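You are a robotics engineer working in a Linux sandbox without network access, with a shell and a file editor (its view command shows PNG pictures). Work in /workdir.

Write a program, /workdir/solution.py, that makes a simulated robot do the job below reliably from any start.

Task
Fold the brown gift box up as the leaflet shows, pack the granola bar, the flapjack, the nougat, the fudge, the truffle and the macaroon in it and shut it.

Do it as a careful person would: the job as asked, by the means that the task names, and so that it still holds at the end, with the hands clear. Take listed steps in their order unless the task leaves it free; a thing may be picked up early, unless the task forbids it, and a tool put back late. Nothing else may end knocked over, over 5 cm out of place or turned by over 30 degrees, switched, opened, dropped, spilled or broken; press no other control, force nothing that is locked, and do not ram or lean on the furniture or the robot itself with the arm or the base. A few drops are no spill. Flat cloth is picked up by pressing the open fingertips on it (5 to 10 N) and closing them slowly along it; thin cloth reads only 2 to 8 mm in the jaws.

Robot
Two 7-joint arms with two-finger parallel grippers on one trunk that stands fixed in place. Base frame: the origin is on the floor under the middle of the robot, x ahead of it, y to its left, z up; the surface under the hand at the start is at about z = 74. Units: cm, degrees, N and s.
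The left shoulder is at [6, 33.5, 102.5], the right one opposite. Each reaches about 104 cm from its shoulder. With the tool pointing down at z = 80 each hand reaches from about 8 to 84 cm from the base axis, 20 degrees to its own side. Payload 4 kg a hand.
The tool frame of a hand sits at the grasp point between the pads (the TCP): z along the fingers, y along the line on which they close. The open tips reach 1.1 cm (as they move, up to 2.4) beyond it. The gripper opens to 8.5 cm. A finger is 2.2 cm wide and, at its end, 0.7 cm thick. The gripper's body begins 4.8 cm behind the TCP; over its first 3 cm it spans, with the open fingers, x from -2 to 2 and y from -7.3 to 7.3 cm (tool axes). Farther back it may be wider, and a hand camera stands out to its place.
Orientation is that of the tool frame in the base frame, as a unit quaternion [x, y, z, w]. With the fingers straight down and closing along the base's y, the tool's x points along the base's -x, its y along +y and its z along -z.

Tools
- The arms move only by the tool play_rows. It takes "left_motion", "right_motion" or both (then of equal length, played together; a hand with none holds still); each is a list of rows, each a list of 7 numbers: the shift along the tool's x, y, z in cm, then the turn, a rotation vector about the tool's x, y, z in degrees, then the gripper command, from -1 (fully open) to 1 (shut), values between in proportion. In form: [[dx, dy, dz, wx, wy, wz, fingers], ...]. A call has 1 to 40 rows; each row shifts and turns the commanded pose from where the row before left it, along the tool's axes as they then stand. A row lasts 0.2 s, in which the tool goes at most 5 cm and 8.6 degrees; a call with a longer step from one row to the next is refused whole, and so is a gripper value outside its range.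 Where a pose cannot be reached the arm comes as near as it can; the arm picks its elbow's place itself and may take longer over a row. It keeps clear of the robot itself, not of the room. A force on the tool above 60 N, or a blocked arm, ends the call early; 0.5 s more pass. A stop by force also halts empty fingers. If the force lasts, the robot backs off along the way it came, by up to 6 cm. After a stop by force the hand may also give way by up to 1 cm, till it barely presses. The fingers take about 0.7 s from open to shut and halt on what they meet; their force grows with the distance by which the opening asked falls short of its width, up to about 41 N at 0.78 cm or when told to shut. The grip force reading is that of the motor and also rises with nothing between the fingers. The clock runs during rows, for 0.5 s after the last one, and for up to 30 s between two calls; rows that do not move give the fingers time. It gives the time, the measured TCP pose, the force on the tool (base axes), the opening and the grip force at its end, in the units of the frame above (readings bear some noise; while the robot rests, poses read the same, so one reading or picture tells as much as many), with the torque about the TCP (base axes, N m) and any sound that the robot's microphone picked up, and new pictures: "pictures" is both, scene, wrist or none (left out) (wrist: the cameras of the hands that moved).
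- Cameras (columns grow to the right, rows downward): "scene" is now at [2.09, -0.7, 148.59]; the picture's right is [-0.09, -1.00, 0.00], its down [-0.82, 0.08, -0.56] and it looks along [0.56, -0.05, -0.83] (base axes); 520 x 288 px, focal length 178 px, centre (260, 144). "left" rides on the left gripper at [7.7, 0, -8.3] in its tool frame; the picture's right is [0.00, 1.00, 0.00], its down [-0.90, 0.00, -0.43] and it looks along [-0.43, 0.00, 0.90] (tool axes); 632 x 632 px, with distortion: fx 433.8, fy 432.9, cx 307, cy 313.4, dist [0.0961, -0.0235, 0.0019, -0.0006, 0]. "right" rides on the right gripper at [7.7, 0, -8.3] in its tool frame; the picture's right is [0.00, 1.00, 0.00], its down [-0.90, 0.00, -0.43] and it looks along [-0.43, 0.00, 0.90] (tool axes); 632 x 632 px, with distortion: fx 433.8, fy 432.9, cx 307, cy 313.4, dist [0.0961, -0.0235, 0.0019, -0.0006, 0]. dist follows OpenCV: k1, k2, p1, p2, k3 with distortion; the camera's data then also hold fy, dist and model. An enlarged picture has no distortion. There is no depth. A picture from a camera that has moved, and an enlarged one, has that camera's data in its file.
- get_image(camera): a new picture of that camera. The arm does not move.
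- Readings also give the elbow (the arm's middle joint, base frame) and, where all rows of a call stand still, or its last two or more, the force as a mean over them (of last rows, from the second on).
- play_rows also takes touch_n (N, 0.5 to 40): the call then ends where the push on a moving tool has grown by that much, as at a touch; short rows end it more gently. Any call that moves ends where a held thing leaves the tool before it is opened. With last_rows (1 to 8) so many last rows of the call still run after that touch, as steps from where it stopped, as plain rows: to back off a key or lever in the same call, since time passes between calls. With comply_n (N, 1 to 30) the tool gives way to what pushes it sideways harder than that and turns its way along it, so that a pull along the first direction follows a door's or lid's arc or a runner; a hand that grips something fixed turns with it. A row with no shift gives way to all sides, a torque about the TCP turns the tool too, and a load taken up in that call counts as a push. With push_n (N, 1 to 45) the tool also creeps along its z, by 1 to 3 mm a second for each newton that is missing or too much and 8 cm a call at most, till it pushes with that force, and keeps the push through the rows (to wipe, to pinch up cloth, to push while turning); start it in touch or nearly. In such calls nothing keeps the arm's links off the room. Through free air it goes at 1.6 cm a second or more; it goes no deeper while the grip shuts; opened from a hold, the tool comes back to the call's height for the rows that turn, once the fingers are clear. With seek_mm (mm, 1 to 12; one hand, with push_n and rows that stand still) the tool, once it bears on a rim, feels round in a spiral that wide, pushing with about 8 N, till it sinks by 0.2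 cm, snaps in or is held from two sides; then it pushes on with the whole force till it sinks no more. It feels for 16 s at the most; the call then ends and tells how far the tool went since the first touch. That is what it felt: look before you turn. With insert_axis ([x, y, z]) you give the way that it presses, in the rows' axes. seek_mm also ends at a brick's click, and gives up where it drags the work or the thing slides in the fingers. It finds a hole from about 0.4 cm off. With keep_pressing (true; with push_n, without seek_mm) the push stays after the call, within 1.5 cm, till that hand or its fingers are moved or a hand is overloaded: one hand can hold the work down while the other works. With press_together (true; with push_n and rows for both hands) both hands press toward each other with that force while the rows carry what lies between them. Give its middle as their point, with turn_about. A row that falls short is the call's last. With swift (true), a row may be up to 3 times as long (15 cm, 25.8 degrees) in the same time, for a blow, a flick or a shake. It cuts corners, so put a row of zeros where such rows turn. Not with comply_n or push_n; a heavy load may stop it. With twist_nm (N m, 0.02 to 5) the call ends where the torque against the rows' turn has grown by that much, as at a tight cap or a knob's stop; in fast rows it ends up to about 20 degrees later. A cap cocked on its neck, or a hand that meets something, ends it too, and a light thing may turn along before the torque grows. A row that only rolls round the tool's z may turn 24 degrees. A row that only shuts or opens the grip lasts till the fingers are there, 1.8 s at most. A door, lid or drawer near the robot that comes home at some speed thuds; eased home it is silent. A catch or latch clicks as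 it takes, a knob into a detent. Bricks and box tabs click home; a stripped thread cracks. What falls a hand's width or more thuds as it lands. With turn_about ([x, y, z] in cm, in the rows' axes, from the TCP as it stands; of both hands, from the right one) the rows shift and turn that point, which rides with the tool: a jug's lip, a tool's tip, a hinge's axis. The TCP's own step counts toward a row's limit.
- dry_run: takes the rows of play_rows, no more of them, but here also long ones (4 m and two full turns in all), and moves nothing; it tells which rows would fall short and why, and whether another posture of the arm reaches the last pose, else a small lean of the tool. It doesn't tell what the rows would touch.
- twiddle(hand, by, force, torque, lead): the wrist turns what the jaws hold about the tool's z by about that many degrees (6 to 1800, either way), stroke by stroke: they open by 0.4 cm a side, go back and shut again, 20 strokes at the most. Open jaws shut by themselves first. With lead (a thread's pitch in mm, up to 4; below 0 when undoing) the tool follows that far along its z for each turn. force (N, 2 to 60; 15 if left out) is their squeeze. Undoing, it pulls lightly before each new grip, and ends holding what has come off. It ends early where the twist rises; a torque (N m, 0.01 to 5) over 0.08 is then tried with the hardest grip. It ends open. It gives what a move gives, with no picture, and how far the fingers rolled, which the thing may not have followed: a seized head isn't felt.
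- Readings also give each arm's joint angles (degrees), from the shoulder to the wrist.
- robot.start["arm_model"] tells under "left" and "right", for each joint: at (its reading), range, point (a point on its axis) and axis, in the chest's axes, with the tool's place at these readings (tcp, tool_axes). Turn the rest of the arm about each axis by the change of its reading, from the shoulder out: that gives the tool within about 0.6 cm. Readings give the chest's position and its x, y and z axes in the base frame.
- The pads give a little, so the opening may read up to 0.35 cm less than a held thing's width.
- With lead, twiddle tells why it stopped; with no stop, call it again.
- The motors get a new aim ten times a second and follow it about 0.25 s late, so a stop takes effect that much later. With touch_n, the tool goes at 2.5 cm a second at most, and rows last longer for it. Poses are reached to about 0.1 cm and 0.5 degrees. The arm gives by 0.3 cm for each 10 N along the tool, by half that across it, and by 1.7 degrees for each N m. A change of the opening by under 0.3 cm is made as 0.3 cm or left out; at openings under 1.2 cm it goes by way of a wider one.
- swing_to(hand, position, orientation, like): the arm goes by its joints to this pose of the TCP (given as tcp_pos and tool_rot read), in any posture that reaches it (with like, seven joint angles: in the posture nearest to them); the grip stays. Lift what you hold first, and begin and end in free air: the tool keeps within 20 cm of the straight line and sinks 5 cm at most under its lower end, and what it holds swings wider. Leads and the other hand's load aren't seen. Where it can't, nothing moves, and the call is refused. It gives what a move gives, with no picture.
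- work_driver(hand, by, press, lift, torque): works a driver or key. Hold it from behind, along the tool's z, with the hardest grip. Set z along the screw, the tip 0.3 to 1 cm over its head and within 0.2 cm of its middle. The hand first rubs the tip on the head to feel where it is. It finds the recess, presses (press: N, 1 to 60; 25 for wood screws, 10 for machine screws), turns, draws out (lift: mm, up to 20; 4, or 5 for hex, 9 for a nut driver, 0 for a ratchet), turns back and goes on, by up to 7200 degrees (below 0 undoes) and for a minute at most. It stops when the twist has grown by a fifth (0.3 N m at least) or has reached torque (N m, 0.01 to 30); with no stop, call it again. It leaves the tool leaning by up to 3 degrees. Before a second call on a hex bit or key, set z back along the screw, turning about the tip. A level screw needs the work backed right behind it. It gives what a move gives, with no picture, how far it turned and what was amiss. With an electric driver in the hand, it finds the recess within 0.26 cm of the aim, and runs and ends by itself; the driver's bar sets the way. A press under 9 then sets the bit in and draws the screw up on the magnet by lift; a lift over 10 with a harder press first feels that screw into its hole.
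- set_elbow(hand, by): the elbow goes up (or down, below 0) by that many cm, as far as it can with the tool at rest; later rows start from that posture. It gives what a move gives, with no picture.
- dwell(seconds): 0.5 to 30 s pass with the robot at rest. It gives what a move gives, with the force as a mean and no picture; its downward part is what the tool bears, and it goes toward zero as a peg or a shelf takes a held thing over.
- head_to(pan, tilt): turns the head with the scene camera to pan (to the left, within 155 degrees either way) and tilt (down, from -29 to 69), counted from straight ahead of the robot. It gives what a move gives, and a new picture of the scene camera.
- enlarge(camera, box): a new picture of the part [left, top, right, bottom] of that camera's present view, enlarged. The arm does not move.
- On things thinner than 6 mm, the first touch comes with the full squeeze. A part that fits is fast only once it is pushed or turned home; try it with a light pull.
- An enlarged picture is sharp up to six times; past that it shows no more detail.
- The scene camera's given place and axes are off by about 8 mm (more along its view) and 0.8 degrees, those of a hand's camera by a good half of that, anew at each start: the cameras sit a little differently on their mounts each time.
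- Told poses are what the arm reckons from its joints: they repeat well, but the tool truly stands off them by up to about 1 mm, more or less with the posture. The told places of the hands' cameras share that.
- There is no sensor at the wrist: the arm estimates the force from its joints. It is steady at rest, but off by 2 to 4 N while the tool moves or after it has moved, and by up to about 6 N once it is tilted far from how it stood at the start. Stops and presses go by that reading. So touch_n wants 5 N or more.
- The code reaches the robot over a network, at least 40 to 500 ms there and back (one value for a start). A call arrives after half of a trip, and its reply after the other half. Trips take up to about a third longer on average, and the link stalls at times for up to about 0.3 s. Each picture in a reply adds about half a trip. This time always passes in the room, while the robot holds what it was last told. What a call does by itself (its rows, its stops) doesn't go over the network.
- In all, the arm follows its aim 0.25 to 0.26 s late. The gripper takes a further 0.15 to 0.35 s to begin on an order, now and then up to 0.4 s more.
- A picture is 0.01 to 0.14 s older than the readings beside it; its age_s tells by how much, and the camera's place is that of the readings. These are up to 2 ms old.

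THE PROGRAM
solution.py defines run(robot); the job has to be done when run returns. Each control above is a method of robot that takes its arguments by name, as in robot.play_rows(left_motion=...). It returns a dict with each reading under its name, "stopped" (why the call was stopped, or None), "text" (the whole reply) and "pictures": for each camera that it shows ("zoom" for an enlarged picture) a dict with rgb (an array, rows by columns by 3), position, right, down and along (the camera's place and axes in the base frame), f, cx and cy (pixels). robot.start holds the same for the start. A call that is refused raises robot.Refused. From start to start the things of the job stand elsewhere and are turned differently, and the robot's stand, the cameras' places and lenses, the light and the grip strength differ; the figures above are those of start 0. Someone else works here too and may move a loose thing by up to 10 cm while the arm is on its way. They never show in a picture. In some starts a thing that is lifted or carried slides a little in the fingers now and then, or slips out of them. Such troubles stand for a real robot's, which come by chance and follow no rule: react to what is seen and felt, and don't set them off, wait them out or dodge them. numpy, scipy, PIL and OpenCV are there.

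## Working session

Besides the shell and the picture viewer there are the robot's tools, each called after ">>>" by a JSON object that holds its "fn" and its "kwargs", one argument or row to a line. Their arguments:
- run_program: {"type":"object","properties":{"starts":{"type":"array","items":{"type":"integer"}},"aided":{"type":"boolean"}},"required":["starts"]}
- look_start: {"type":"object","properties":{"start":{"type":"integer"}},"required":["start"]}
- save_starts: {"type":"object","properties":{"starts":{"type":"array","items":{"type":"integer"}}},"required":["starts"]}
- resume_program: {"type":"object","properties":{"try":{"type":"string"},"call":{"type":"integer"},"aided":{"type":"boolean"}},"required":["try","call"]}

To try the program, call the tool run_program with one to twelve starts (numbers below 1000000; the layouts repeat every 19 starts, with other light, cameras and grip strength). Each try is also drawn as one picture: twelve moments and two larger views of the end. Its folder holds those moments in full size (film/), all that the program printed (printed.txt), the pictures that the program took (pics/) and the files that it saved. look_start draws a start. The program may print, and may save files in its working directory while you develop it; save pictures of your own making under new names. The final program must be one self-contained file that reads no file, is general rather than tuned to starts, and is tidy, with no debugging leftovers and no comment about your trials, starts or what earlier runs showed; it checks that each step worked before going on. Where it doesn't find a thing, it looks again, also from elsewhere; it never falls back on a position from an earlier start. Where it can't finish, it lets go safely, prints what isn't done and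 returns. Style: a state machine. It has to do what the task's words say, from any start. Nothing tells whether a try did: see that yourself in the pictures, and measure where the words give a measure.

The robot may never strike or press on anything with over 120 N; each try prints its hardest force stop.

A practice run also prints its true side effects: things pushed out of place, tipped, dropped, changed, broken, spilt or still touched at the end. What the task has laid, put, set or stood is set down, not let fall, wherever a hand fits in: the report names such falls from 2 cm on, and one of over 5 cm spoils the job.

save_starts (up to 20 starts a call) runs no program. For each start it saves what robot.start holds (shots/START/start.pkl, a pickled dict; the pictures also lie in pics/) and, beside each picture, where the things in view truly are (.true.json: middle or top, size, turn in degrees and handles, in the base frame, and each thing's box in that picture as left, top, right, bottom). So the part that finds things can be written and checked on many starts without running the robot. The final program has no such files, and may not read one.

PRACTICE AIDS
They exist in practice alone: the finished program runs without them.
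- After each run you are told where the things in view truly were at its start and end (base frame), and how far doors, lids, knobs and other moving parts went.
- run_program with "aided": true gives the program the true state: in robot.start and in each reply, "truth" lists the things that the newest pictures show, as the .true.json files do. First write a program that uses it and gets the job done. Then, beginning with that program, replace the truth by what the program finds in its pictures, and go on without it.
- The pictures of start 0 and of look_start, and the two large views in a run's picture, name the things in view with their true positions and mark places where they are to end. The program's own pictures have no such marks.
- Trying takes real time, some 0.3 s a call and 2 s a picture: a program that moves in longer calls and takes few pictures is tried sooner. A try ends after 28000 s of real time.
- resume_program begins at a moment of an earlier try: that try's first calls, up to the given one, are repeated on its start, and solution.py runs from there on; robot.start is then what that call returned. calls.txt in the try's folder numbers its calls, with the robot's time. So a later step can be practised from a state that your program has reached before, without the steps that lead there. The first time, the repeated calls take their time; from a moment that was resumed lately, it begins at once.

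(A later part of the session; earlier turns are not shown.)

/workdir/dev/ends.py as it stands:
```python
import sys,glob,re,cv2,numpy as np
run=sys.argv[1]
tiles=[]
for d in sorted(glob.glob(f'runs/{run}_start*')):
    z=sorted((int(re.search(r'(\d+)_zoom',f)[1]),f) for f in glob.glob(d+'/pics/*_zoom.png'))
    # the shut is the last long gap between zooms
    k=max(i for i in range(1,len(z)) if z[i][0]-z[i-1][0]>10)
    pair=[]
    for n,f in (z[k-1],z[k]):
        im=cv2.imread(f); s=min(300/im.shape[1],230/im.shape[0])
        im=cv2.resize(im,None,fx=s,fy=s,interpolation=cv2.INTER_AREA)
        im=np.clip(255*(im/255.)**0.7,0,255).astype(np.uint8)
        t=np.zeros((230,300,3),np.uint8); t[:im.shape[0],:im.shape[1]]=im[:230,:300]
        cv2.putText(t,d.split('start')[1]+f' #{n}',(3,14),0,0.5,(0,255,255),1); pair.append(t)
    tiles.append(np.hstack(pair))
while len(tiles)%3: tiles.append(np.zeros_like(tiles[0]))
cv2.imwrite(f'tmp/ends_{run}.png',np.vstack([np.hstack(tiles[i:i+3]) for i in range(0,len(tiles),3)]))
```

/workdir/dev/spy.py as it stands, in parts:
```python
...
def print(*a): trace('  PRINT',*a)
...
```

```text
truly, parts that move: brown gift box right lid wing turns from 90 (shut) to 0 (open) degrees: 0 at the start, 0 to 157.7 on the way, 93 at the end; brown gift box lid turns from 90 (shut) to 0 (open) degrees: 0 at the start, -2.4 to 92.7 on the way, 92.7 at the end; brown gift box lid flap turns from 90 (shut) to 0 (open) degrees: 0 at the start, 0 to 117 on the way, 87.2 at the end; brown gift box right back ear turns from 90 (shut) to 0 (open) degrees: 0 at the start, -27.9 to 151.1 on the way, 89.5 at the end; brown gift box back wall turns from 90 (shut) to 0 (open) degrees: -0 at the start, -0 to 90.5 on the way, 88.3 at the end; brown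 gift box left lid wing turns from 90 (shut) to 0 (open) degrees: 0 at the start, 0 to 157 on the way, 92.7 at the end; brown gift box right front ear turns from 90 (shut) to 0 (open) degrees: -0 at the start, -28 to 153.2 on the way, 89.6 at the end; brown gift box right side turns from 90 (shut) to 0 (open) degrees: 0 at the start, 0 to 146.8 on the way, 89.3 at the end
The box is folded, packed and shut.

start 77731: the program ran to its end; ended at 834 s after 438 calls; force stops 0; side effects: none; picture: runs/058_start77731/film.png
truly, at the start (base frame, cm): brown gift box middle [35.4, -0.5, 74.1], turned 10.0 degrees; granola bar middle [57.8, 30.8, 74.8], turned 80.0 degrees; brown gift box inside top [35.4, -0.3, 74.3], turned 10.0 degrees; flapjack middle [59.4, 8.2, 74.9], turned 75.0 degrees; nougat middle [67.3, 10.6, 75.0], turned -22.0 degrees; fudge middle [53.7, 15.1, 75.0], turned -148.0 degrees; truffle middle [60.4, -20.3, 75.1], turned 72.0 degrees; macaroon middle [62.7, -7.5, 75.1], turned 87.0 degrees; brown gift box inner wall middle [38.3, -16.3, 74.1], turned to 0.0 degrees (shut 90.0, open 0.0); brown gift box right front ear middle [48.2, -9.1, 74.1], turned to -0.0 degrees (shut 90.0, open 0.0); brown gift box wall top middle [37.8, -13.6, 74.1], turned to -0.0 degrees (shut 90.0, open 0.0); brown gift box right lid wing middle [41.7, 21.9, 74.1], turned to 0.0 degrees (shut 90.0, open 0.0); brown gift box front wall middle [37.3, -10.9, 74.1], turned to -0.0 degrees (shut 90.0, open 0.0); brown gift box right back ear middle [44.5, 11.8, 74.1], turned to 0.0 degrees (shut 90.0, open 0.0); brown gift box lid middle [31.8, 19.8, 74.1], turned to -0.0 degrees (shut 90.0, open 0.0); brown gift box back wall middle [33.6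, 9.9, 74.1], turned to -0.0 degrees (shut 90.0, open 0.0)
truly, at the end (base frame, cm): brown gift box middle [38.2, -14.3, 74.1], turned 0.0 degrees; granola bar middle [34.9, -14.6, 75.1], turned 90.0 degrees; brown gift box inside top [38.2, -14.1, 74.3], turned 0.0 degrees; flapjack middle [41.3, -10.1, 75.2], turned 0.0 degrees; nougat middle [41.9, -14.5, 75.3], turned -90.0 degrees; fudge middle [35.5, -9.8, 75.3], turned -179.0 degrees; brown gift box wall top middle [38.2, -22.1, 79.0], turned to 82.6 degrees (shut 90.0, open 0.0); brown gift box right front ear middle [44.0, -22.1, 76.6], turned to 89.6 degrees (shut 90.0, open 0.0); brown gift box front wall middle [38.2, -22.4, 76.6], turned to 89.4 degrees (shut 90.0, open 0.0); brown gift box inner wall middle [38.2, -21.7, 76.7], turned to 96.5 degrees (shut 90.0, open 0.0); brown gift box lid flap middle [38.2, -21.3, 76.8], turned to 86.3 degrees (shut 90.0, open 0.0); brown gift box lid middle [38.2, -13.5, 78.8], turned to 93.4 degrees (shut 90.0, open 0.0); brown gift box right lid wing middle [46.3, -13.8, 77.0], turned to 92.9 degrees (shut 90.0, open 0.0); brown gift box right side middle [46.9, -14.3, 76.6], turned to 89.4 degrees (shut 90.0, open 0.0); brown gift box left lid wing middle [30.2, -13.8, 77.0], turned to 93.7 degrees (shut 90.0, open 0.0); brown gift box left side middle [29.6, -14.2, 76.6], turned to 89.4 degrees (shut 90.0, open 0.0)
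truly, parts that move: brown gift box inner wall turns from 90 (shut) to 0 (open) degrees: 0 at the start, 0 to 122.5 on the way, 96.5 at the end; brown gift box right front ear turns from 90 (shut) to 0 (open) degrees: -0 at the start, -28.4 to 151 on the way, 89.6 at the end; brown gift box wall top turns from 90 (shut) to 0 (open) degrees: -0 at the start, -0 to 82.7 on the way, 82.6 at the end; brown gift box right lid wing turns from 90 (shut) to 0 (open) degrees: 0 at the start, 0 to 157.8 on the way, 92.9 at the end; brown gift box front wall turns from 90 (shut) to 0 (open) degrees: -0 at the start, -0 to 91 on the way, 89.4 at the end; brown gift box right back ear turns from 90 (shut) to 0 (open) degrees: 0 at the start, -28.3 to 152.8 on the way, 89.4 at the end; brown gift box lid turns from 90 (shut) to 0 (open) degrees: -0 at the start, -0.7 to 93.4 on the way, 93.4 at the end; brown gift box back wall turns from 90 (shut) to 0 (open) degrees: -0 at the start, -0 to 90.5 on the way, 87.4 at the end
granola bar: it has been moved
The box is folded, packed and shut.

start 314159: the program ran to its end; ended at 782 s after 405 calls; force stops 0; side effects: none; picture: runs/058_start314159/film.png
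truly, at the start (base frame, cm): brown gift box middle [37.1, -3.2, 74.1], turned 2.0 degrees; granola bar middle [54.3, 30.2, 74.8], turned -29.0 degrees; brown gift box inside top [37.1, -3.1, 74.3], turned 2.0 degrees; flapjack middle [68.0, 6.1, 74.9], turned 5.0 degrees; nougat middle [61.3, -13.4, 75.0], turned -16.0 degrees; fudge middle [53.0, -25.4, 75.0], turned -44.0 degrees; truffle middle [54.0, 19.5, 75.1], turned -157.0 degrees; macaroon middle [58.8, -20.8, 75.1], turned -86.0 degrees; brown gift box right lid wing middle [46.4, 18.1, 74.1], turned to 0.0 degrees (shut 90.0, open 0.0); brown gift box right back ear middle [47.8, 7.7, 74.1], turned to 0.0 degrees (shut 90.0, open 0.0); brown gift box lid middle [36.3, 17.4, 74.1], turned to 0.0 degrees (shut 90.0, open 0.0); brown gift box lid flap middle [36.0, 27.0, 74.1], turned to 0.0 degrees (shut 90.0, open 0.0); brown gift box back wall middle [36.7, 7.3, 74.1], turned to -0.0 degrees (shut 90.0, open 0.0); brown gift box right side middle [48.2, -2.8, 74.1], turned to 0.0 degrees (shut 90.0, open 0.0); brown gift box inner wall middle [37.7, -19.2, 74.1], turned to 0.0 degrees (shut 90.0, open 0.0); brown gift box right front ear middle [48.5, -13.6, 74.1], turned to -0.0 degrees (shut 90.0, open 0.0)
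truly, at the end (base frame, cm): brown gift box middle [40.8, -8.7, 74.1], turned 2.0 degrees; granola bar middle [37.5, -9.1, 75.1], turned -88.0 degrees; brown gift box inside top [40.8, -8.5, 74.3], turned 2.0 degrees; flapjack middle [43.7, -4.3, 75.2], turned 3.0 degrees; nougat middle [44.4, -8.8, 75.3], turned -87.0 degrees; brown gift box wall top middle [41.0, -16.5, 79.0], turned to 80.4 degrees (shut 90.0, open 0.0); brown gift box front wall middle [41.1, -16.9, 76.6], turned to 89.5 degrees (shut 90.0, open 0.0); brown gift box right front ear middle [46.8, -16.3, 76.6], turned to 89.6 degrees (shut 90.0, open 0.0); brown gift box inner wall middle [41.0, -16.2, 76.7], turned to 98.6 degrees (shut 90.0, open 0.0); brown gift box lid flap middle [41.0, -15.7, 76.6], turned to 85.9 degrees (shut 90.0, open 0.0); brown gift box lid middle [40.8, -8.0, 78.8], turned to 93.8 degrees (shut 90.0, open 0.0); brown gift box right lid wing middle [48.9, -8.0, 76.9], turned to 93.0 degrees (shut 90.0, open 0.0); brown gift box right side middle [49.4, -8.4, 76.6], turned to 89.6 degrees (shut 90.0, open 0.0); brown gift box left lid wing middle [32.7, -8.5, 76.9], turned to 94.7 degrees (shut 90.0, open 0.0); brown gift box left side middle [32.1, -9.0, 76.6], turned to 89.7 degrees (shut 90.0, open 0.0); brown gift box right back ear middle [46.5, -0.6, 76.6], turned to 89.4 degrees (shut 90.0, open 0.0)
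truly, parts that move: brown gift box right lid wing turns from 90 (shut) to 0 (open) degrees: 0 at the start, 0 to 157.9 on the way, 93 at the end; brown gift box right back ear turns from 90 (shut) to 0 (open) degrees: 0 at the start, -29.5 to 151.1 on the way, 89.4 at the end; brown gift box lid turns from 90 (shut) to 0 (open) degrees: 0 at the start, -0.7 to 93.8 on the way, 93.8 at the end; brown gift box lid flap turns from 90 (shut) to 0 (open) degrees: 0 at the start, 0 to 117.7 on the way, 85.9 at the end; brown gift box back wall turns from 90 (shut) to 0 (open) degrees: -0 at the start, -0 to 90.5 on the way, 87.5 at the end; brown gift box right side turns from 90 (shut) to 0 (open) degrees: 0 at the start, 0 to 147.1 on the way, 89.6 at the end; brown gift box inner wall turns from 90 (shut) to 0 (open) degrees: 0 at the start, 0 to 124.8 on the way, 98.6 at the end; brown gift box right front ear turns from 90 (shut) to 0 (open) degrees: -0 at the start, -29.5 to 152.7 on the way, 89.6 at the end
The box is folded, packed and shut.

start 902211: the program ran to its end; ended at 772 s after 420 calls; force stops 0; side effects: none; picture: runs/058_start902211/film.png
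truly, at the start (base frame, cm): brown gift box middle [39.6, -0.1, 74.1], turned -20.0 degrees; granola bar middle [64.2, 27.6, 74.8], turned -101.0 degrees; brown gift box inside top [39.7, 0.0, 74.3], turned -20.0 degrees; flapjack middle [64.6, 7.7, 74.9], turned -40.0 degrees; nougat middle [66.8, -4.8, 75.0], turned -16.0 degrees; fudge middle [59.7, -15.2, 75.0], turned 88.0 degrees; truffle middle [53.7, -30.5, 75.1], turned 109.0 degrees; macaroon middle [61.3, -1.1, 75.1], turned 16.0 degrees; brown gift box right lid wing middle [56.1, 16.2, 74.1], turned to 0.0 degrees (shut 90.0, open 0.0); brown gift box lid middle [46.6, 19.3, 74.1], turned to 0.0 degrees (shut 90.0, open 0.0); brown gift box back wall middle [43.2, 9.8, 74.1], turned to -0.0 degrees (shut 90.0, open 0.0); brown gift box right back ear middle [53.6, 6.0, 74.1], turned to 0.0 degrees (shut 90.0, open 0.0); brown gift box lid flap middle [49.8, 28.3, 74.1], turned to 0.0 degrees (shut 90.0, open 0.0); brown gift box right front ear middle [46.4, -14.0, 74.1], turned to -0.0 degrees (shut 90.0, open 0.0); brown gift box left lid wing middle [37.2, 23.0, 74.1], turned to 0.0 degrees (shut 90.0, open 0.0); brown gift box inner wall middle [34.2, -15.2, 74.1], turned to 0.0 degrees (shut 90.0, open 0.0)
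truly, at the end (base frame, cm): brown gift box middle [39.9, -7.0, 74.1], turned -1.0 degrees; granola bar middle [36.5, -7.1, 75.1], turned -91.0 degrees; brown gift box inside top [39.9, -6.9, 74.3], turned -1.0 degrees; brown gift box wall top middle [39.8, -14.9, 79.0], turned to 83.1 degrees (shut 90.0, open 0.0); brown gift box right front ear middle [45.5, -15.0, 76.6], turned to 89.6 degrees (shut 90.0, open 0.0); brown gift box front wall middle [39.8, -15.2, 76.6], turned to 89.4 degrees (shut 90.0, open 0.0); brown gift box inner wall middle [39.8, -14.5, 76.7], turned to 96.0 degrees (shut 90.0, open 0.0); brown gift box lid flap middle [39.8, -14.1, 76.5], turned to 85.3 degrees (shut 90.0, open 0.0); brown gift box lid middle [39.9, -6.3, 78.7], turned to 94.5 degrees (shut 90.0, open 0.0); brown gift box right side middle [48.6, -7.1, 76.6], turned to 89.6 degrees (shut 90.0, open 0.0); brown gift box right lid wing middle [48.0, -6.7, 76.8], turned to 92.5 degrees (shut 90.0, open 0.0); brown gift box left lid wing middle [31.8, -6.5, 76.8], turned to 94.0 degrees (shut 90.0, open 0.0); brown gift box left side middle [31.2, -6.9, 76.6], turned to 89.6 degrees (shut 90.0, open 0.0); brown gift box right back ear middle [46.0, 0.7, 76.6], turned to 89.4 degrees (shut 90.0, open 0.0); brown gift box back wall middle [40.0, 1.2, 76.6], turned to 87.5 degrees (shut 90.0, open 0.0); brown gift box left back ear middle [34.0, 0.9, 76.6], turned to 89.4 degrees (shut 90.0, open 0.0)
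truly, parts that move: brown gift box right lid wing turns from 90 (shut) to 0 (open) degrees: 0 at the start, 0 to 157.3 on the way, 92.5 at the end; brown gift box lid turns from 90 (shut) to 0 (open) degrees: 0 at the start, -0.7 to 94.5 on the way, 94.5 at the end; brown gift box back wall turns from 90 (shut) to 0 (open) degrees: -0 at the start, -0 to 90.5 on the way, 87.5 at the end; brown gift box right back ear turns from 90 (shut) to 0 (open) degrees: 0 at the start, -28.8 to 148.7 on the way, 89.4 at the end; brown gift box lid flap turns from 90 (shut) to 0 (open) degrees: 0 at the start, 0 to 116.5 on the way, 85.3 at the end; brown gift box right front ear turns from 90 (shut) to 0 (open) degrees: -0 at the start, -28.9 to 152.1 on the way, 89.6 at the end; brown gift box left lid wing turns from 90 (shut) to 0 (open) degrees: 0 at the start, 0 to 159.7 on the way, 94 at the end; brown gift box inner wall turns from 90 (shut) to 0 (open) degrees: 0 at the start, 0 to 122.1 on the way, 96 at the end
The box is folded, packed and shut.
```

```bash
cd /workdir && dev/pa && python dev/ends.py 058
```

```text
== 058_start112 granola bar: it has been moved | The box is folded, packed and shut.
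== 058_start113 The box is folded, packed and shut.
== 058_start114 nougat: it has been moved | The box is folded, packed and shut.
== 058_start115 The box is folded, packed and shut.
== 058_start116 The box is folded, packed and shut.
== 058_start117 fudge: it slipped out of the fingers | The box is folded, packed and shut.
== 058_start118 flapjack: it slipped out of the fingers | The box is folded, packed and shut.
== 058_start20417 The box is folded, packed and shut.
== 058_start314159 The box is folded, packed and shut.
== 058_start5003 The box is folded, packed and shut.
== 058_start77731 granola bar: it has been moved | The box is folded, packed and shut.
== 058_start902211 The box is folded, packed and shut.
```

View /workdir/tmp/ends_058.png

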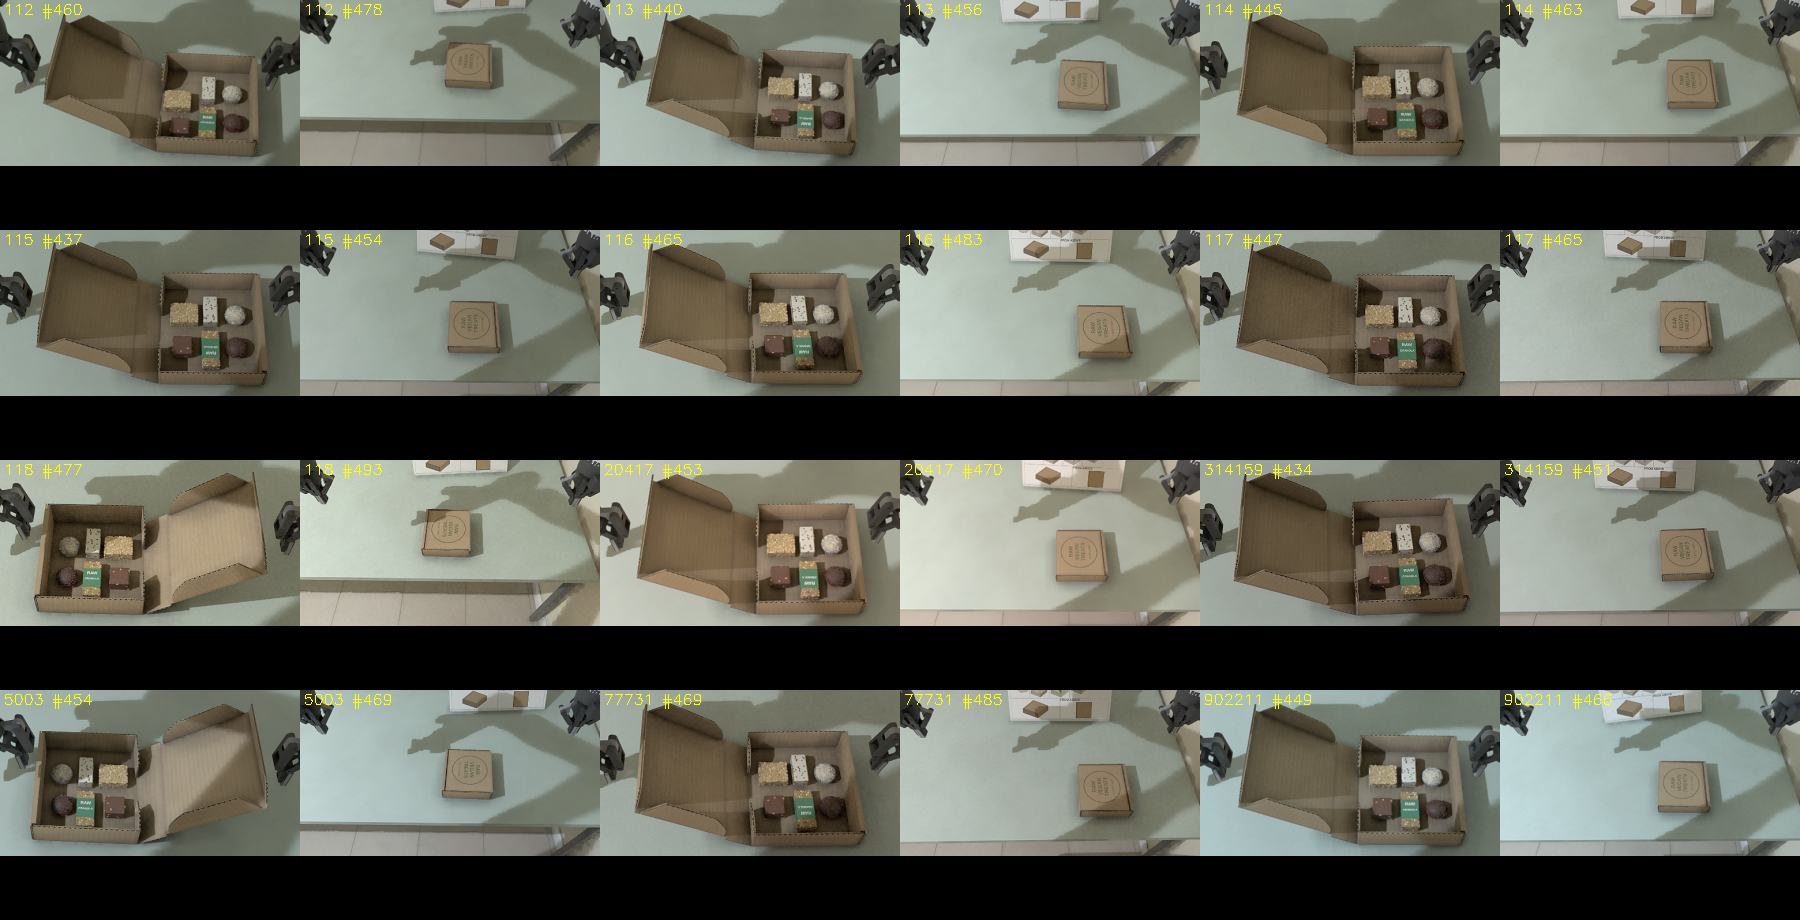

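```bash
cd /workdir; cp solution.py tmp/solution_058.py; cat sol/i_packing.py; sed -n 1,60p sol/f_sweets.py; cat dev/spy.py
```

```text
# ---------------------------------------------------------------------------------- packing

class Grip(namedtuple("Grip", "hand width camera lean spare")):
    """A way to hold a sweet, with the camera's side in the sweet's frame and the jaws' spare opening."""

    def pose(self, place, floor=0.0):
        along = leaning(self.camera, self.lean)
        tip = Z * (floor + 1.1 + 0.012 * abs(self.lean)) + 0.65 * along
        return place.pose(tip, self.width - 0.5, self.camera, along)

    def opened(self, place, floor=0.0):
        return self.pose(place, floor)._replace(gap=min(self.width + self.spare, FULL_GAP))


def grips_for(sweet):
    turns = range(0, 360, 30 if sweet.cupped else 90)
    return [Grip(hand, sweet.size[turn % 180 == 0] - 0.1 * sweet.cupped, heading(turn), lean, spare)
            for hand, turn, lean, spare in product(HANDS, turns, (0, -10, 10, -20, 20, -32, 32), (2.4, 1.3))]


class Packer(Worker):
    """The moves that take the sweets into the box, in a grip too light to dent them."""

    MOST_STRAIN = 3.5
    # Spots in the box frame that the head camera sees badly or not at all.
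    BLIND_SPOTS = ((0, 0), (17, 18), (17, -4), (4, 36), (4, -22))

    def obstacles(self, name):
        """Points on everything that the hand and this sweet have to keep clear of."""
        scene = self.scene
        wall = TABLE.world([(x, scene.right_edge, z) for x in range(30, 90, 3) for z in range(1, 40, 3)])
        points = np.vstack([scene.box.world(scene.box_points()), scene.leaflet + Z, wall, *scene.bodies(name)])
        return points[points[:, 2] > TABLE_HEIGHT + CARD]

    @staticmethod
    def strain(hand, pose, tree):
        """What speaks against a pose: the reach, the wrist's roll, the other arm, and things in the way."""
        reach = np.linalg.norm(wrist_of(pose) - SHOULDER[hand])
        roll = abs(lean_and_roll(hand, pose)[1] - azimuth(pose.pos - SHOULDER[hand]))
        crossing = -pose.pos[1] * np.sign(SHOULDER[hand][1])
        balls = hand_balls(pose)
        clearance = np.min(tree.query(balls[:, :3])[0] - balls[:, 3])
        return (0.01 * reach + 2 * out_of_reach(hand, pose, 1) + 0.003 * roll + 0.08 * max(0, roll - 110)
                + 0.2 * max(0, crossing - 12) + 0.3 * max(0, 1 - clearance) + 5 * max(0, -clearance))

    def choose(self, name, spots, floor):
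        """The easiest grip for taking a sweet to one of the spots in the box frame, and that spot; or None."""
        tree = cKDTree(self.obstacles(name))
        plans = [(self.MOST_STRAIN, None)]
        for grip in grips_for(SWEETS[name]):
            cost = 0.02 * abs(grip.lean) + 0.3 * (2.4 - grip.spare)
            cost += self.strain(grip.hand, grip.opened(self.scene.sweets[name]), tree)
            for spot in spots if cost < self.MOST_STRAIN - 0.5 else ():
                release = grip._replace(spare=0.8).opened(self.scene.box.at(*spot), floor)
                plans.append((cost + self.strain(grip.hand, release, tree), (grip, spot)))
        return min(plans, key=lambda plan: plan[0])[1]

    def free_spots(self, name, spots, margin):
        """Those of the spots in the box frame at which the sweet would touch nothing."""
        points = self.obstacles(name)
        tree, body = cKDTree(points[points[:, 2] < TABLE_HEIGHT + WALL, :2]), body_of(SWEETS[name])
        return [spot for spot in spots if tree.query(self.scene.box.at(*spot).world(body)[:, :2])[0].min() > margin]

    def plan_packing(self, name):
        """A grip, and the free spot nearest to the sweet's slot at which it can be set down; or None."""
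        sweet = SWEETS[name]
        shifts = sorted(product(sweep(-10, 10, 0.5), sweep(-10, 10, 0.5), [0]), key=np.linalg.norm)
        spots = self.free_spots(name, [spot for spot in np.add(sweet.slot, shifts) if np.abs(spot[:2]).max() < 5.5], 0.45)
        for spot in spots[:3] + spots[3::6]:
            plan = self.choose(name, [spot + (0, 0, turn) for turn in like_turns(sweet)], CARD)
            if plan:
                return plan
        return None

    def look_down(self, point):
        """The view of the nearer hand from above a point of the table."""
        hand = next((hand for hand in HANDS if self.arms.aim[hand] is not Arms.HOME[hand]), HANDS[int(point[1] < -5)])
        pose = TABLE.pose((min(point[0] - 4.5, 66), point[1], 16), FULL_GAP)
        self.go(hand, raised(pose, self.clear_height(hand, pose)))
        return self.scene.hand_view(hand)

    def search(self, name):
        """Looks for a sweet with the head, then with the hands' cameras."""
        scene = self.scene
        points = scene.find_sweets(scene.unpacked()) + [scene.box.world((x, y, 0)) for x, y in self.BLIND_SPOTS]
        while name not in scene.sweets:
            if not points:
                raise Setback("it is nowhere to be seen")
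            point = np.clip(points.pop(0), (30, scene.right_edge + 16, 0), (90, 60, TABLE_HEIGHT))
            scene.find_stray(self.look_down(point), name, point)
            self.withdraw()

    def pack(self, name):
        scene = self.scene
        self.search(name)
        plan = self.plan_packing(name)
        if not plan:
            return self.make_way(name)
        self.transfer(name, *plan, CARD)
        scene.packed[name] = plan[1]
        scene.check_packed(self.look_down(scene.box.origin))

    def make_way(self, name):
        """Moves a sweet that cannot be packed as it lies, or else a neighbour of it, to a handy place."""
        places = self.scene.sweets
        handy = sorted(product(range(3, 28, 4), range(-26, 12, 4), [90]), key=lambda spot: np.hypot(*spot[:2]))
        for other in sorted(places, key=lambda other: np.linalg.norm(places[other].origin - places[name].origin)):
            spots = self.free_spots(other, [spot for spot in handy if np.abs(spot[:2]).max() > 12], 4)[:4]
            plan = self.choose(other, [np.add(spot, (0, 0, turn)) for spot in spots for turn in range(0, 360, 90)], 0)
            if plan:
                return self.transfer(other, *plan, 0)
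        raise Setback("there is no room for the fingers")

    def count_contents(self):
        """Takes those sweets off the list that do not show in the box but do on the table."""
        scene = self.scene
        missing = scene.check_packed(self.look_down(scene.box.origin))
        self.withdraw()
        scene.find_sweets(missing)
        for name in scene.sweets:
            del scene.packed[name]
        if scene.sweets:
            raise Setback("a sweet is no longer in the box")

    def transfer(self, name, grip, spot, floor):
        """Takes a sweet to a spot in the box frame, or else back to where it lay."""
        arms, hand = self.arms, grip.hand
        self.pick_up(name, grip)
        origin = arms.aim[hand]

        def goal():
            return grip.pose(self.scene.box.at(*spot), floor)._replace(gap=origin.gap)

        try:
            self.carry(name, hand, goal())
            self.scene.confirm()
            if arms.feel_down(hand, goal(), carrying=True) > 1.4:
                raise Setback("something is in the way")
            if not arms.holds(hand):
                raise Setback("it slipped out of the fingers")
        except Setback:
            if arms.holds(hand):
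                arms.move(hand, arms.route(hand, raised(origin, 6), self.clear_height(hand, origin)), step=2)
                arms.feel_down(hand, origin)
            raise
        finally:
            arms.set_gap(hand, grip.width + 0.8)
            arms.move(hand, [raised(arms.aim[hand], 3), raised(arms.aim[hand], 12)], step=1.5)

    def pick_up(self, name, grip):
        arms, scene, hand, sweet = self.arms, self.scene, grip.hand, SWEETS[name]
        planned = scene.sweets[name]
        self.go(hand, raised(grip.opened(planned), 3.4))
        arms.wait(0.5)
        view = scene.hand_view(hand)
        place, score = fit_sweet(view, sweet, scene.things_in(view), planned, 2)
        turn = min((wrap(place.yaw + by - planned.yaw) for by in like_turns(sweet)), key=abs)
        if score < 0.4 or abs(turn) > 15 or np.linalg.norm(place.origin - planned.origin) > 1.2:
            raise Setback("it has been moved")
        grasp = grip.opened(Frame(*place.origin[:2], planned.yaw + turn))
        if arms.feel_down(hand, grasp) > 0.6:
            raise Setback("a finger came down on something")
        with suppress(Setback):
            for squeeze in (0.5, 0.82):
                arms.set_gap(hand, grip.width - squeeze)
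                if arms.holds(hand):
                    return
        arms.set_gap(hand, grasp.gap)
        raise Setback("the fingers closed on nothing")

    def carry(self, name, hand, end):
        """Takes the sweet past the lid to above a pose, never higher than it and the hand need to be."""
        box, start = self.scene.box, self.arms.aim[hand]
        x, y, z = box.local(start.pos)
        gate = end._replace(pos=box.world((min(x, 15), np.clip(y, -14, 2), z)))
        poses = [start, *in_steps(start, [*glide(hand, start, gate), end], 1.5)]
        points = self.obstacles(name)
        radius = np.hypot(*SWEETS[name].size[:2]) / 2 + 1
        lifts = []
        for pose in poses:
            balls = np.vstack([hand_balls(pose), (*tip_of(pose) + Z * (radius - 0.8), radius)])
            below = np.linalg.norm(points[:, None, :2] - balls[:, :2], axis=2) < balls[:, 3]
            lifts.append(max(1.2, np.max(below * (points[:, None, 2] + balls[:, 3] - balls[:, 2] + 0.8))))
        path = [shifted(pose, Z * lift) for pose, lift in zip(poses, ndimage.maximum_filter1d(lifts, 3))]
        self.arms.move(hand, path, step=2, carrying=True)


# ---------------------------------------------------------------------------------- the sweets
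# A sweet's own x axis runs across its width. Its slot is x, y and that axis's turn in the box frame.
# The two bars go in first, since the fingers that set them down need the room of the other slots.

Sweet = namedtuple("Sweet", "size cupped shade slot")
SWEETS = {
    "granola bar": Sweet((2.8, 6.2, 1.7), False, "banded", (-3.4, -0.2, 90)),
    "nougat": Sweet((2.4, 5.0, 2.0), False, "pale", (3.6, -0.3, 90)),
    "flapjack": Sweet((3.6, 4.6, 1.8), False, "golden", (2.9, 4.1, 0)),
    "fudge": Sweet((3.2, 3.2, 2.0), False, "dark", (-2.95, 4.3, 0)),
    "truffle": Sweet((3.5, 3.5, 2.2), True, "dark", (-2.95, -4.3, 0)),
    "macaroon": Sweet((3.5, 3.5, 2.2), True, "pale", (2.95, -4.3, 0)),
}


def body_of(sweet):
    """Points whose hull is the sweet as it lies."""
    if sweet.cupped:
        rings = ((0.38, 0), (0.5, 0.65), (0.33, 0.93), (0.1, 1))
        return np.array([r * heading(angle) + z * Z for angle in range(0, 360, 20) for r, z in rings]) * sweet.size
    grid = np.array(list(product(sweep(-0.5, 0.5, 0.17), sweep(-0.5, 0.5, 0.13), (-0.5, 0.5))))
    return grid * np.subtract(sweet.size, 0.12) + Z * sweet.size[2] / 2


def like_turns(sweet):
    """The turns after which a sweet looks the same."""
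    return range(0, 360, 30 if sweet.cupped else 90 if sweet.size[0] == sweet.size[1] else 180)


def shade_mask(view, shade):
    red, yellow, light = view.red, view.yellow, view.light
    golden = (red > 0.08) & (red < 0.27) & (yellow > 0.2)
    return {"golden": golden,
            "banded": golden | (red < -0.15),
            "dark": (red > 0.21) & (light < -0.5),
            "pale": (red > 0.055) & (red < 0.18) & (yellow < 0.25) & (light > -1.2)}[shade]


def grown(mask, pixels):
    return cv2.distanceTransform(np.uint8(mask == 0), cv2.DIST_L2, 3) <= pixels


def fit_sweet(view, sweet, things, guess, reach):
    """Where near a guess the sweet fits a mask of things best, and how well, up to 1."""
    scale, body = view.pixels_per_cm(guess.origin), [body_of(sweet)]
    tinted = cv2.GaussianBlur(np.float32(shade_mask(view, sweet.shade) & things), (0, 0), 0.2 * scale) > 0.5
    own = ~grown(~grown(things & grown(tinted, 0.35 * scale), 0.3 * scale), 0.3 * scale)
    evidence = np.where(own, 1.0, np.where(view.open, -1.0, 0.0))
    coarse, fine = ([0], [0]) if sweet.cupped else (range(-90, 90, 9), sweep(-12, 12, 1.5))
    place, _ = view.match(evidence, guess, body, reach, coarse, 0.15)
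    place, _ = view.match(cv2.GaussianBlur(evidence, (0, 0), 0.1 * scale), place, body, 0.5, fine, 0.05)

    inside = view.silhouette(place, body) > 0
    area = max(inside.sum(), 0.8 * np.prod(sweet.size[:2]) * scale ** 2)
    if (np.sum(inside & (view.red < -0.15)) > 0.15 * area) != (sweet.shade == "banded"):
        return place, 0.0
    return place, (evidence[inside].sum() - np.sum(own & ~inside & grown(inside, scale))) / area


def name_sweets(view, names, things, guess, reach):

# ---- development aid
import json, time, pickle, traceback
np.set_printoptions(precision=2,suppress=True,linewidth=200)
_log=open('log.txt','w'); _calls=open('moves.txt','w')
def trace(*a): _print(*a,file=_log,flush=True)
_print=print
def print(*a): trace('  PRINT',*a)
PIV={'right side':(8.65,0),'left side':(-8.65,0),'front wall':(0,-8.15),'back wall':(0,8.15)}
FLATP={'lid':((0,12.95),(0,20.63)),'lid flap':((0,28.26),(0,30.23)),'inner wall':((0,-13.65),(0,-16.02)),'wall top':((0,-12.95),(0,-13.33)),'right lid wing':((8.2,20.63),(10.05,20.92)),'left lid wing':((-8.2,20.63),(-10.05,20.92)),
 'right front ear':((11.12,-7.84),(11.06,-10.76)),'left front ear':((-11.12,-7.84),(-11.06,-10.76)),'right back ear':((11.12,7.8),(11.04,10.51)),'left back ear':((-11.12,7.8),(-11.04,10.51))}
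def true_frame(fresh):
    k=fresh.get('inside'); A=[];W=[]
    if k: A=[(0,0.16)]; W=[k['top'][:2]]
    k=k or fresh['brown gift box']
    for n,v in fresh.items():
        if n in PIV: A.append(PIV[n]); W.append(v['pivot'][:2])
        if n in FLATP and v['centre'][2]<74.5 and v['pivot'][2]<74.5: A+=FLATP[n]; W+=[v['pivot'][:2],v['centre'][:2]]
    A=np.array(A)@[1,1j]; W=np.array(W)@[1,1j]
    r=((W-W.mean())*np.conj(A-A.mean())).sum()+33*np.exp(1j*np.radians(k['yaw'])); r/=abs(r); c=W.mean()-r*A.mean(); yaw=np.degrees(np.angle(r))
    return Frame(c.real,c.imag,yaw,1) if abs(yaw)<90 else Frame(c.real,c.imag,wrap(yaw+180),-1)

KNOWN=('time_s','left_','right_','chest','head pan','left joints allow','right joints allow','stops so far','hardest press','picture','truth')
def short(n): return ''.join(w[0] for w in n.split())+('g' if 'wing' in n else '')
def aim_after(h,k):
    pos,rot,_=JOB.arms.aim[h]
    for r in k.get(h+'_motion',()): pos=pos+rot@r[:3]; rot=rot@rotation(r[3:6])
    return pos
_fit=fit_sweet
def fit_sweet(view,sweet,things,guess,reach):
    p,sc=_fit(view,sweet,things,guess,reach); who=traceback.extract_stack()[-2].name
    if sc<dict(pick_up=.7,check_packed=.4,find_stray=9).get(who,-9): trace(f'   {who} {[n for n in SWEETS if SWEETS[n] is sweet][0]} {sc:.2f}',wrap(p.place-guess.place).round(1))
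    return p,sc
class Spy:
    def __init__(s,robot):
        s._r=robot; s.start=robot.start; s.Refused=robot.Refused; s.fresh={}; s.n=0; s.t=0; s.rec=[]; s._note(robot.start)
    def _note(s,r):
        t=r.get('truth'); s.t=r.get('time_s',s.t)
        if t: s.fresh={k['name'].replace('brown gift box ',''):k for k in (t['things'] if isinstance(t,dict) else t)}
    def __getattr__(s,name):
        def f(**k):
            r=getattr(s._r,name)(**k); s.n+=1; s._note(r)
            for p in (r.get('pictures') or {}).values(): p['n']=s.n
            if name in('play_rows','dwell','swing_to','set_elbow'):
                for l in r['text'].split('\n'):
                    if not l.startswith(KNOWN) and 'left the tool' not in l and not (name=='swing_to' and 'leant' not in l and 'stop' not in l): trace('   TEXT',s.n,l[:200])
                b=JOB.scene.box or TABLE
                who='/'.join(f.name for f in traceback.extract_stack()[-8:-1] if f.name not in('play','move','wait','f','<lambda>','attempt','run','g','_call','step_through','work'))
                out=[]
                for h in HANDS:
                    p=Pose(np.array(r[h+'_tcp_pos']),Rotation.from_quat(r[h+'_tool_rot']).as_matrix(),r[h+'_opening'])
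                    if tip_of(p)[2]<97: out+=[h[0],b.local(tip_of(p)).round(1),'lag',(p.pos-aim_after(h,k))@b.axes,'F',(np.array(r[h+'_wrist_force'])@b.axes).round(),r[h+'_opening'],round(r[h+'_finger_force'])]
                _print(s.n,round(s.t),who,*out,'E',round(r['right_elbow'][1]),s.ang() if not s.sweet else s.sw(s.sweet,b),'j7',[round(r[h+'_joint angles'][6]) for h in HANDS],'STOP' if r['stopped'] else '',file=_calls,flush=True)
            return r
        return f
    def true_angles(s):
        k=s.fresh.get('inside') or s.fresh.get('brown gift box')
        if not k: return {}
        m=dict(zip(('right','left')[::1 if abs(k['yaw'])<90 else -1],('far','near')))
        return {' '.join(m.get(w,w) for w in n.replace('lid wing','wing').replace('lid flap','flap').split()):v['now'] for n,v in s.fresh.items() if 'now' in v}
    def ang(s): return ' '.join(f'{short(n)}={v:.0f}' for n,v in sorted(s.true_angles().items()) if abs(v)>1.5)
    def cmp(s):
        sc=JOB.scene; ta=s.true_angles(); err=''
        if 'inside' in s.fresh or 'brown gift box' in s.fresh: err=sc.box.place-true_frame(s.fresh).place
        return f'{sc.box.place.round(1)} err {err} '+' '.join(f'{short(n)}={v:.0f}'+(f'/{ta[n]:.0f}' if n in ta else '') for n,v in sc.angles.items() if (n in ta and abs(v-ta[n])>2.5) or abs(v-s.last.get(n,0))>2.5)
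    last={}; sweet=None
    def sw(s,n,b):
        k=s.fresh.get(n)
        return f"S{b.local(k['centre']).round(1)} {wrap(k['yaw']-b.yaw):.0f} t{k['tilt']}" if k else 'S?'
def wrap_method(cls,name,after=None,before=None):
    old=getattr(cls,name)
    def g(self,*a,**k):
        if before: before(self,*a,**k)
        try: return old(self,*a,**k)
        finally:
            if after: after(self,*a,**k)
    setattr(cls,name,g)
def _view(self,picture,camera,hidden=()):
    if picture['f']<200: return
    sc=JOB.scene; name=f'v{SPY.n:03d}'
    cv2.imwrite(name+'.png',np.asarray(picture['rgb'])[...,::-1])
    SPY.rec.append(dict(n=SPY.n,who=[f.name for f in traceback.extract_stack()[-9:-2] if f.name!='g'],pic={k:v for k,v in picture.items() if k!='rgb'},mount=camera.mount,tone=camera.table_tone,hidden=hidden,box=sc.box and (*sc.box.place,sc.box.side),angles=dict(sc.angles),truth=SPY.fresh,true_angles=SPY.true_angles(),hands={h:tuple(JOB.arms.measured(h)) for h in HANDS}))
def snapshot():
    sc=JOB.scene
    pickle.dump(SPY.rec,open('views.pkl','wb'))
    SNAP[SPY.n]=dict(box=(*sc.box.place,sc.box.side),angles=dict(sc.angles),cams={k:(c.mount,c.table_tone) for k,c in sc.cameras.items()},packed=dict(sc.packed),finished=dict(JOB.finished),clicks=JOB.arms.clicks)
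    pickle.dump(SNAP,open('snap.pkl','wb'))
SNAP={}
def _surveyed(self,*a,**k):
    trace('   see',SPY.n,SPY.cmp(),'| things',len(self.clutter)); SPY.last=dict(self.angles); snapshot()
def _before(self,state):
    trace(f'#{SPY.n} t={SPY.t:.0f} {state.name}'); SPY.sweet=state.name if state.name in SWEETS else None
def _after(self,state):
    if SPY.sweet: trace('   now',SPY.sw(SPY.sweet,JOB.scene.box))
def _confirmed(self,*a,**k):
    _print('   confirm',SPY.n,SPY.cmp(),file=_calls,flush=True)
wrap_method(View,'__init__',_view); wrap_method(Scene,'survey',_surveyed); wrap_method(Scene,'confirm',_confirmed)
wrap_method(Job,'attempt',before=_before,after=_after)
def _plan(self,name,grip,spot,floor):
    if abs(grip.lean)>25 or np.abs(np.subtract(spot,SWEETS[name].slot)[:2]).max()>.9: trace('   plan',name,grip.hand,grip.width,round(azimuth(grip.camera)),grip.lean,spot)
wrap_method(Packer,'transfer',before=_plan)
RESUME=None
def prepare(): pass
def run(robot):
    global SPY,JOB
    SPY=Spy(robot)
    if RESUME: SPY.start=dict(SPY.start,pictures={h:dict(rgb=np.full((8,8,3),100)) for h in HANDS})
    JOB=Job(SPY)
    if RESUME:
        snap,first=pickle.loads(RESUME)
        def begin():
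            sc=JOB.scene; sc.head=View(SPY.get_image(camera='scene')['pictures']['scene'],Camera()); sc.box=Frame(*snap['box']); sc.angles=snap['angles']
            for k,(m,t) in snap['cams'].items(): sc.cameras[k].mount=m; sc.cameras[k].table_tone=t; sc.cameras[k].samples=[0]*9
            sc.packed=snap.get('packed',{}); JOB.finished.update(snap['finished']); JOB.arms.clicks=snap['clicks']; JOB.equip()
            for h in HANDS: JOB.arms.swing_home(h)
            sc.survey()
        JOB.begin=begin; old=JOB.states
        def states():
            st=old(); return st[[s.name for s in st].index(first):]
        JOB.states=states
    prepare()
    try: JOB.run()
    except SystemExit: pass
    except BaseException: trace(traceback.format_exc()[-1500:])
    pickle.dump(SPY.rec,open('views.pkl','wb')); trace('END',SPY.n,round(SPY.t),SPY.ang())
```

```bash
cd /workdir && wc -l runs/058_start113/calls.txt; sed -n 300,400p runs/058_start113/calls.txt | cut -c1-200
```

```text
410 runs/058_start113/calls.txt
300 571.0 s play_rows
301 575.2 s play_rows
302 575.3 s enlarge
303 578.9 s play_rows
304 580.5 s play_rows
305 582.9 s play_rows
306 584.8 s play_rows
307 584.9 s get_image
308 587.3 s play_rows
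309 587.4 s enlarge
310 587.7 s enlarge
311 588.1 s enlarge
312 588.6 s enlarge
313 588.9 s enlarge
314 592.4 s play_rows
315 593.5 s dwell
316 593.6 s get_image
317 595.8 s play_rows
318 597.6 s play_rows
319 603.8 s play_rows
320 604.0 s enlarge
321 607.3 s play_rows
322 608.9 s play_rows
323 611.1 s play_rows
324 614.5 s play_rows
325 614.6 s get_image
326 618.1 s play_rows
327 619.9 s swing_to
328 620.0 s enlarge
329 620.3 s enlarge
330 620.7 s enlarge
331 621.1 s enlarge
332 623.9 s play_rows
333 625.0 s dwell
334 625.1 s get_image
335 627.3 s play_rows
336 629.5 s play_rows
337 630.3 s play_rows
338 631.6 s play_rows
339 638.4 s play_rows
340 638.5 s enlarge
341 640.7 s play_rows
342 642.3 s play_rows
343 644.5 s play_rows
344 648.0 s play_rows
345 648.1 s get_image
346 650.6 s play_rows
347 650.8 s enlarge
348 651.1 s enlarge
349 651.4 s enlarge
350 651.6 s enlarge
351 654.8 s play_rows
352 655.9 s dwell
353 656.0 s get_image
354 658.1 s play_rows
355 660.6 s play_rows
356 667.1 s play_rows
357 667.2 s enlarge
358 670.8 s play_rows
359 672.4 s play_rows
360 674.6 s play_rows
361 678.0 s play_rows
362 678.1 s get_image
363 680.7 s play_rows
364 681.5 s swing_to
365 681.7 s enlarge
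366 682.0 s enlarge
367 682.3 s enlarge
368 685.8 s play_rows
369 686.9 s dwell
370 687.0 s get_image
371 689.1 s play_rows
372 690.9 s play_rows
373 695.1 s play_rows
374 695.2 s enlarge
375 699.0 s play_rows
376 700.6 s play_rows
377 702.8 s play_rows
378 705.2 s play_rows
379 705.3 s get_image
380 707.9 s play_rows
381 708.0 s enlarge
382 708.4 s enlarge
383 711.0 s play_rows
384 711.1 s get_image
385 713.7 s play_rows
386 713.9 s enlarge
387 714.1 s enlarge
388 716.4 s play_rows
389 716.5 s enlarge
390 717.5 s play_rows
391 719.5 s play_rows
392 719.6 s enlarge
393 721.0 s play_rows
394 721.8 s play_rows
395 725.0 s play_rows
396 730.8 s play_rows
397 734.4 s dwell
398 736.8 s play_rows
399 738.6 s play_rows
400 742.0 s play_rows
```

```bash
cd /workdir && grep -h -E "pick_up/set_gap" runs/05[46]_start*/moves.txt | sed -E 's/ [lr] \[.*F \[[^]]*\]//; s/ E -?[0-9]+//; s/ j7.*//' | awk '{print $1,$4,$5}' | tr '\n' ';' | fold -w 200; echo; cat dev/x3.py; ls runs/052*; cat > solution.py <<'E'
def run(robot):
    s=robot.start
    print([l for l in s['text'].split('\n') if not l.startswith(('truth','picture','chest','head'))  and 'joint' not in l and 'elbow' not in l])
E
```

```text
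296 2.62 11;314 2.27 12;331 3.39 9;348 3.01 8;365 3.23 10;382 3.33 10;303 2.64 10;323 2.28 9;340 3.43 8;357 2.99 7;396 2.99 7;413 3.2 6;429 3.32 10;345 2.65 10;363 2.24 13;381 3.43 10;398 2.99 8;414 3
.2 8;431 3.28 10;453 2.62 12;474 2.27 13;493 3.39 10;510 2.97 7;527 3.18 10;543 3.33 12;320 2.65 14;337 2.27 14;355 3.4 12;371 2.97 11;387 3.21 8;403 3.24 13;353 2.64 14;374 2.19 15;398 3.4 13;417 2.9
2 11;435 3.2 12;452 3.25 14;340 2.63 16;359 2.26 17;377 3.37 13;396 2.92 11;413 3.07 7;429 3.29 18;299 2.65 12;319 2.28 14;336 3.4 9;353 2.92 8;370 3.2 9;386 3.26 15;398 3.26 13;279 2.65 10;298 2.29 1
0;315 3.41 10;331 2.99 8;347 3.28 8;363 3.25 12;372 2.65 12;392 2.23 13;411 3.45 10;429 2.99 11;445 3.15 9;461 3.29 13;389 2.65 13;425 2.25 14;447 3.4 13;466 2.95 10;484 3.2 10;501 3.25 16;317 2.64 10
;337 2.28 9;354 3.43 8;371 2.99 7;388 3.2 7;404 3.32 9;288 2.64 16;307 2.2 16;325 3.39 14;342 2.99 12;364 3.16 11;380 3.16 12;281 2.65 10;301 2.24 12;318 3.43 11;334 2.96 9;351 3.2 9;368 3.28 11;302 2
.62 12;323 2.27 13;342 3.39 11;359 2.9 8;376 3.18 11;392 3.29 15;294 2.65 13;310 2.27 13;328 3.4 12;345 2.97 11;361 3.21 11;377 3.24 14;280 2.63 16;299 2.18 15;317 3.33 11;335 2.92 12;352 3.07 8;368 3
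.29 17;300 2.65 12;320 2.28 14;334 2.28 14;351 3.4 10;368 2.96 7;385 3.16 10;401 3.33 13;278 2.63 14;300 2.27 14;316 3.39 10;334 2.97 10;350 3.25 13;366 3.28 14;299 2.64 11;321 2.23 13;341 3.39 9;358 
2.99 9;376 3.25 10;393 3.28 11;287 2.65 14;305 2.24 15;322 3.41 13;340 2.99 11;356 3.17 10;372 3.28 14;290 2.65 12;310 2.23 12;329 3.4 12;347 2.99 10;364 3.15 8;380 3.29 14;309 2.65 14;335 2.25 13;356
 3.4 11;375 2.92 9;393 3.15 8;410 3.25 16;
def prepare():
    def steps(self,states):
        arms,sc=self.arms,self.scene
        sc.overview(); T=dict(SPY.fresh); f=open('grips.txt','w')
        for name in ('granola bar','nougat','flapjack','macaroon'):
            k=T[name]; w=SWEETS[name].size[0]-.1*SWEETS[name].cupped; hand=HANDS[int(k['centre'][1]<0)]
            sc.find_sweets(list(SWEETS)); pl=sc.sweets[name]; place=Frame(*k['centre'][:2],pl.yaw)
            g=min((Grip(hand,w,heading(t),0,2.4) for t in (90,270)),key=lambda g:abs(wrap(azimuth(g.pose(place).rot[:,0])-azimuth(place.origin-SHOULDER[hand]))))
            self.packer.go(hand,g.opened(place))
            def rd(): return arms.reading[hand+'_opening'],arms.reading[hand+'_finger_force']
            for i in range(5):
                for far,sq,mov in ((2.4,.3,0),(2.4,.5,0),(.1,.5,0),(.1,.25,1),(2.4,.25,1),(2.4,.18,0),(.1,.25,0)):
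                    arms.set_gap(hand,w+far); t=SPY.t; a=arms.aim[hand]._replace(gap=w-sq)
                    if mov: arms.move(hand,[shifted(a,Z*.05),a]*(1 if far<1 else 2))
                    else: arms.set_gap(hand,w-sq)
                    r=rd(); t=SPY.t-t; arms.wait(.5)
                    _print(name[:3],far,sq,mov,*r,round(t,1),*rd(),file=f,flush=True)
            arms.set_gap(hand,w+2.4); self.packer.withdraw()
    Job.step_through=steps
calls.txt
film
film.png
log.txt
moves.txt
pics
printed.txt
snap.pkl
solution.py
v006.png
v007.png
v008.png
v009.png
v010.png
v011.png
v012.png
v100.png
v101.png
v102.png
v194.png
v195.png
v196.png
views.pkl
```

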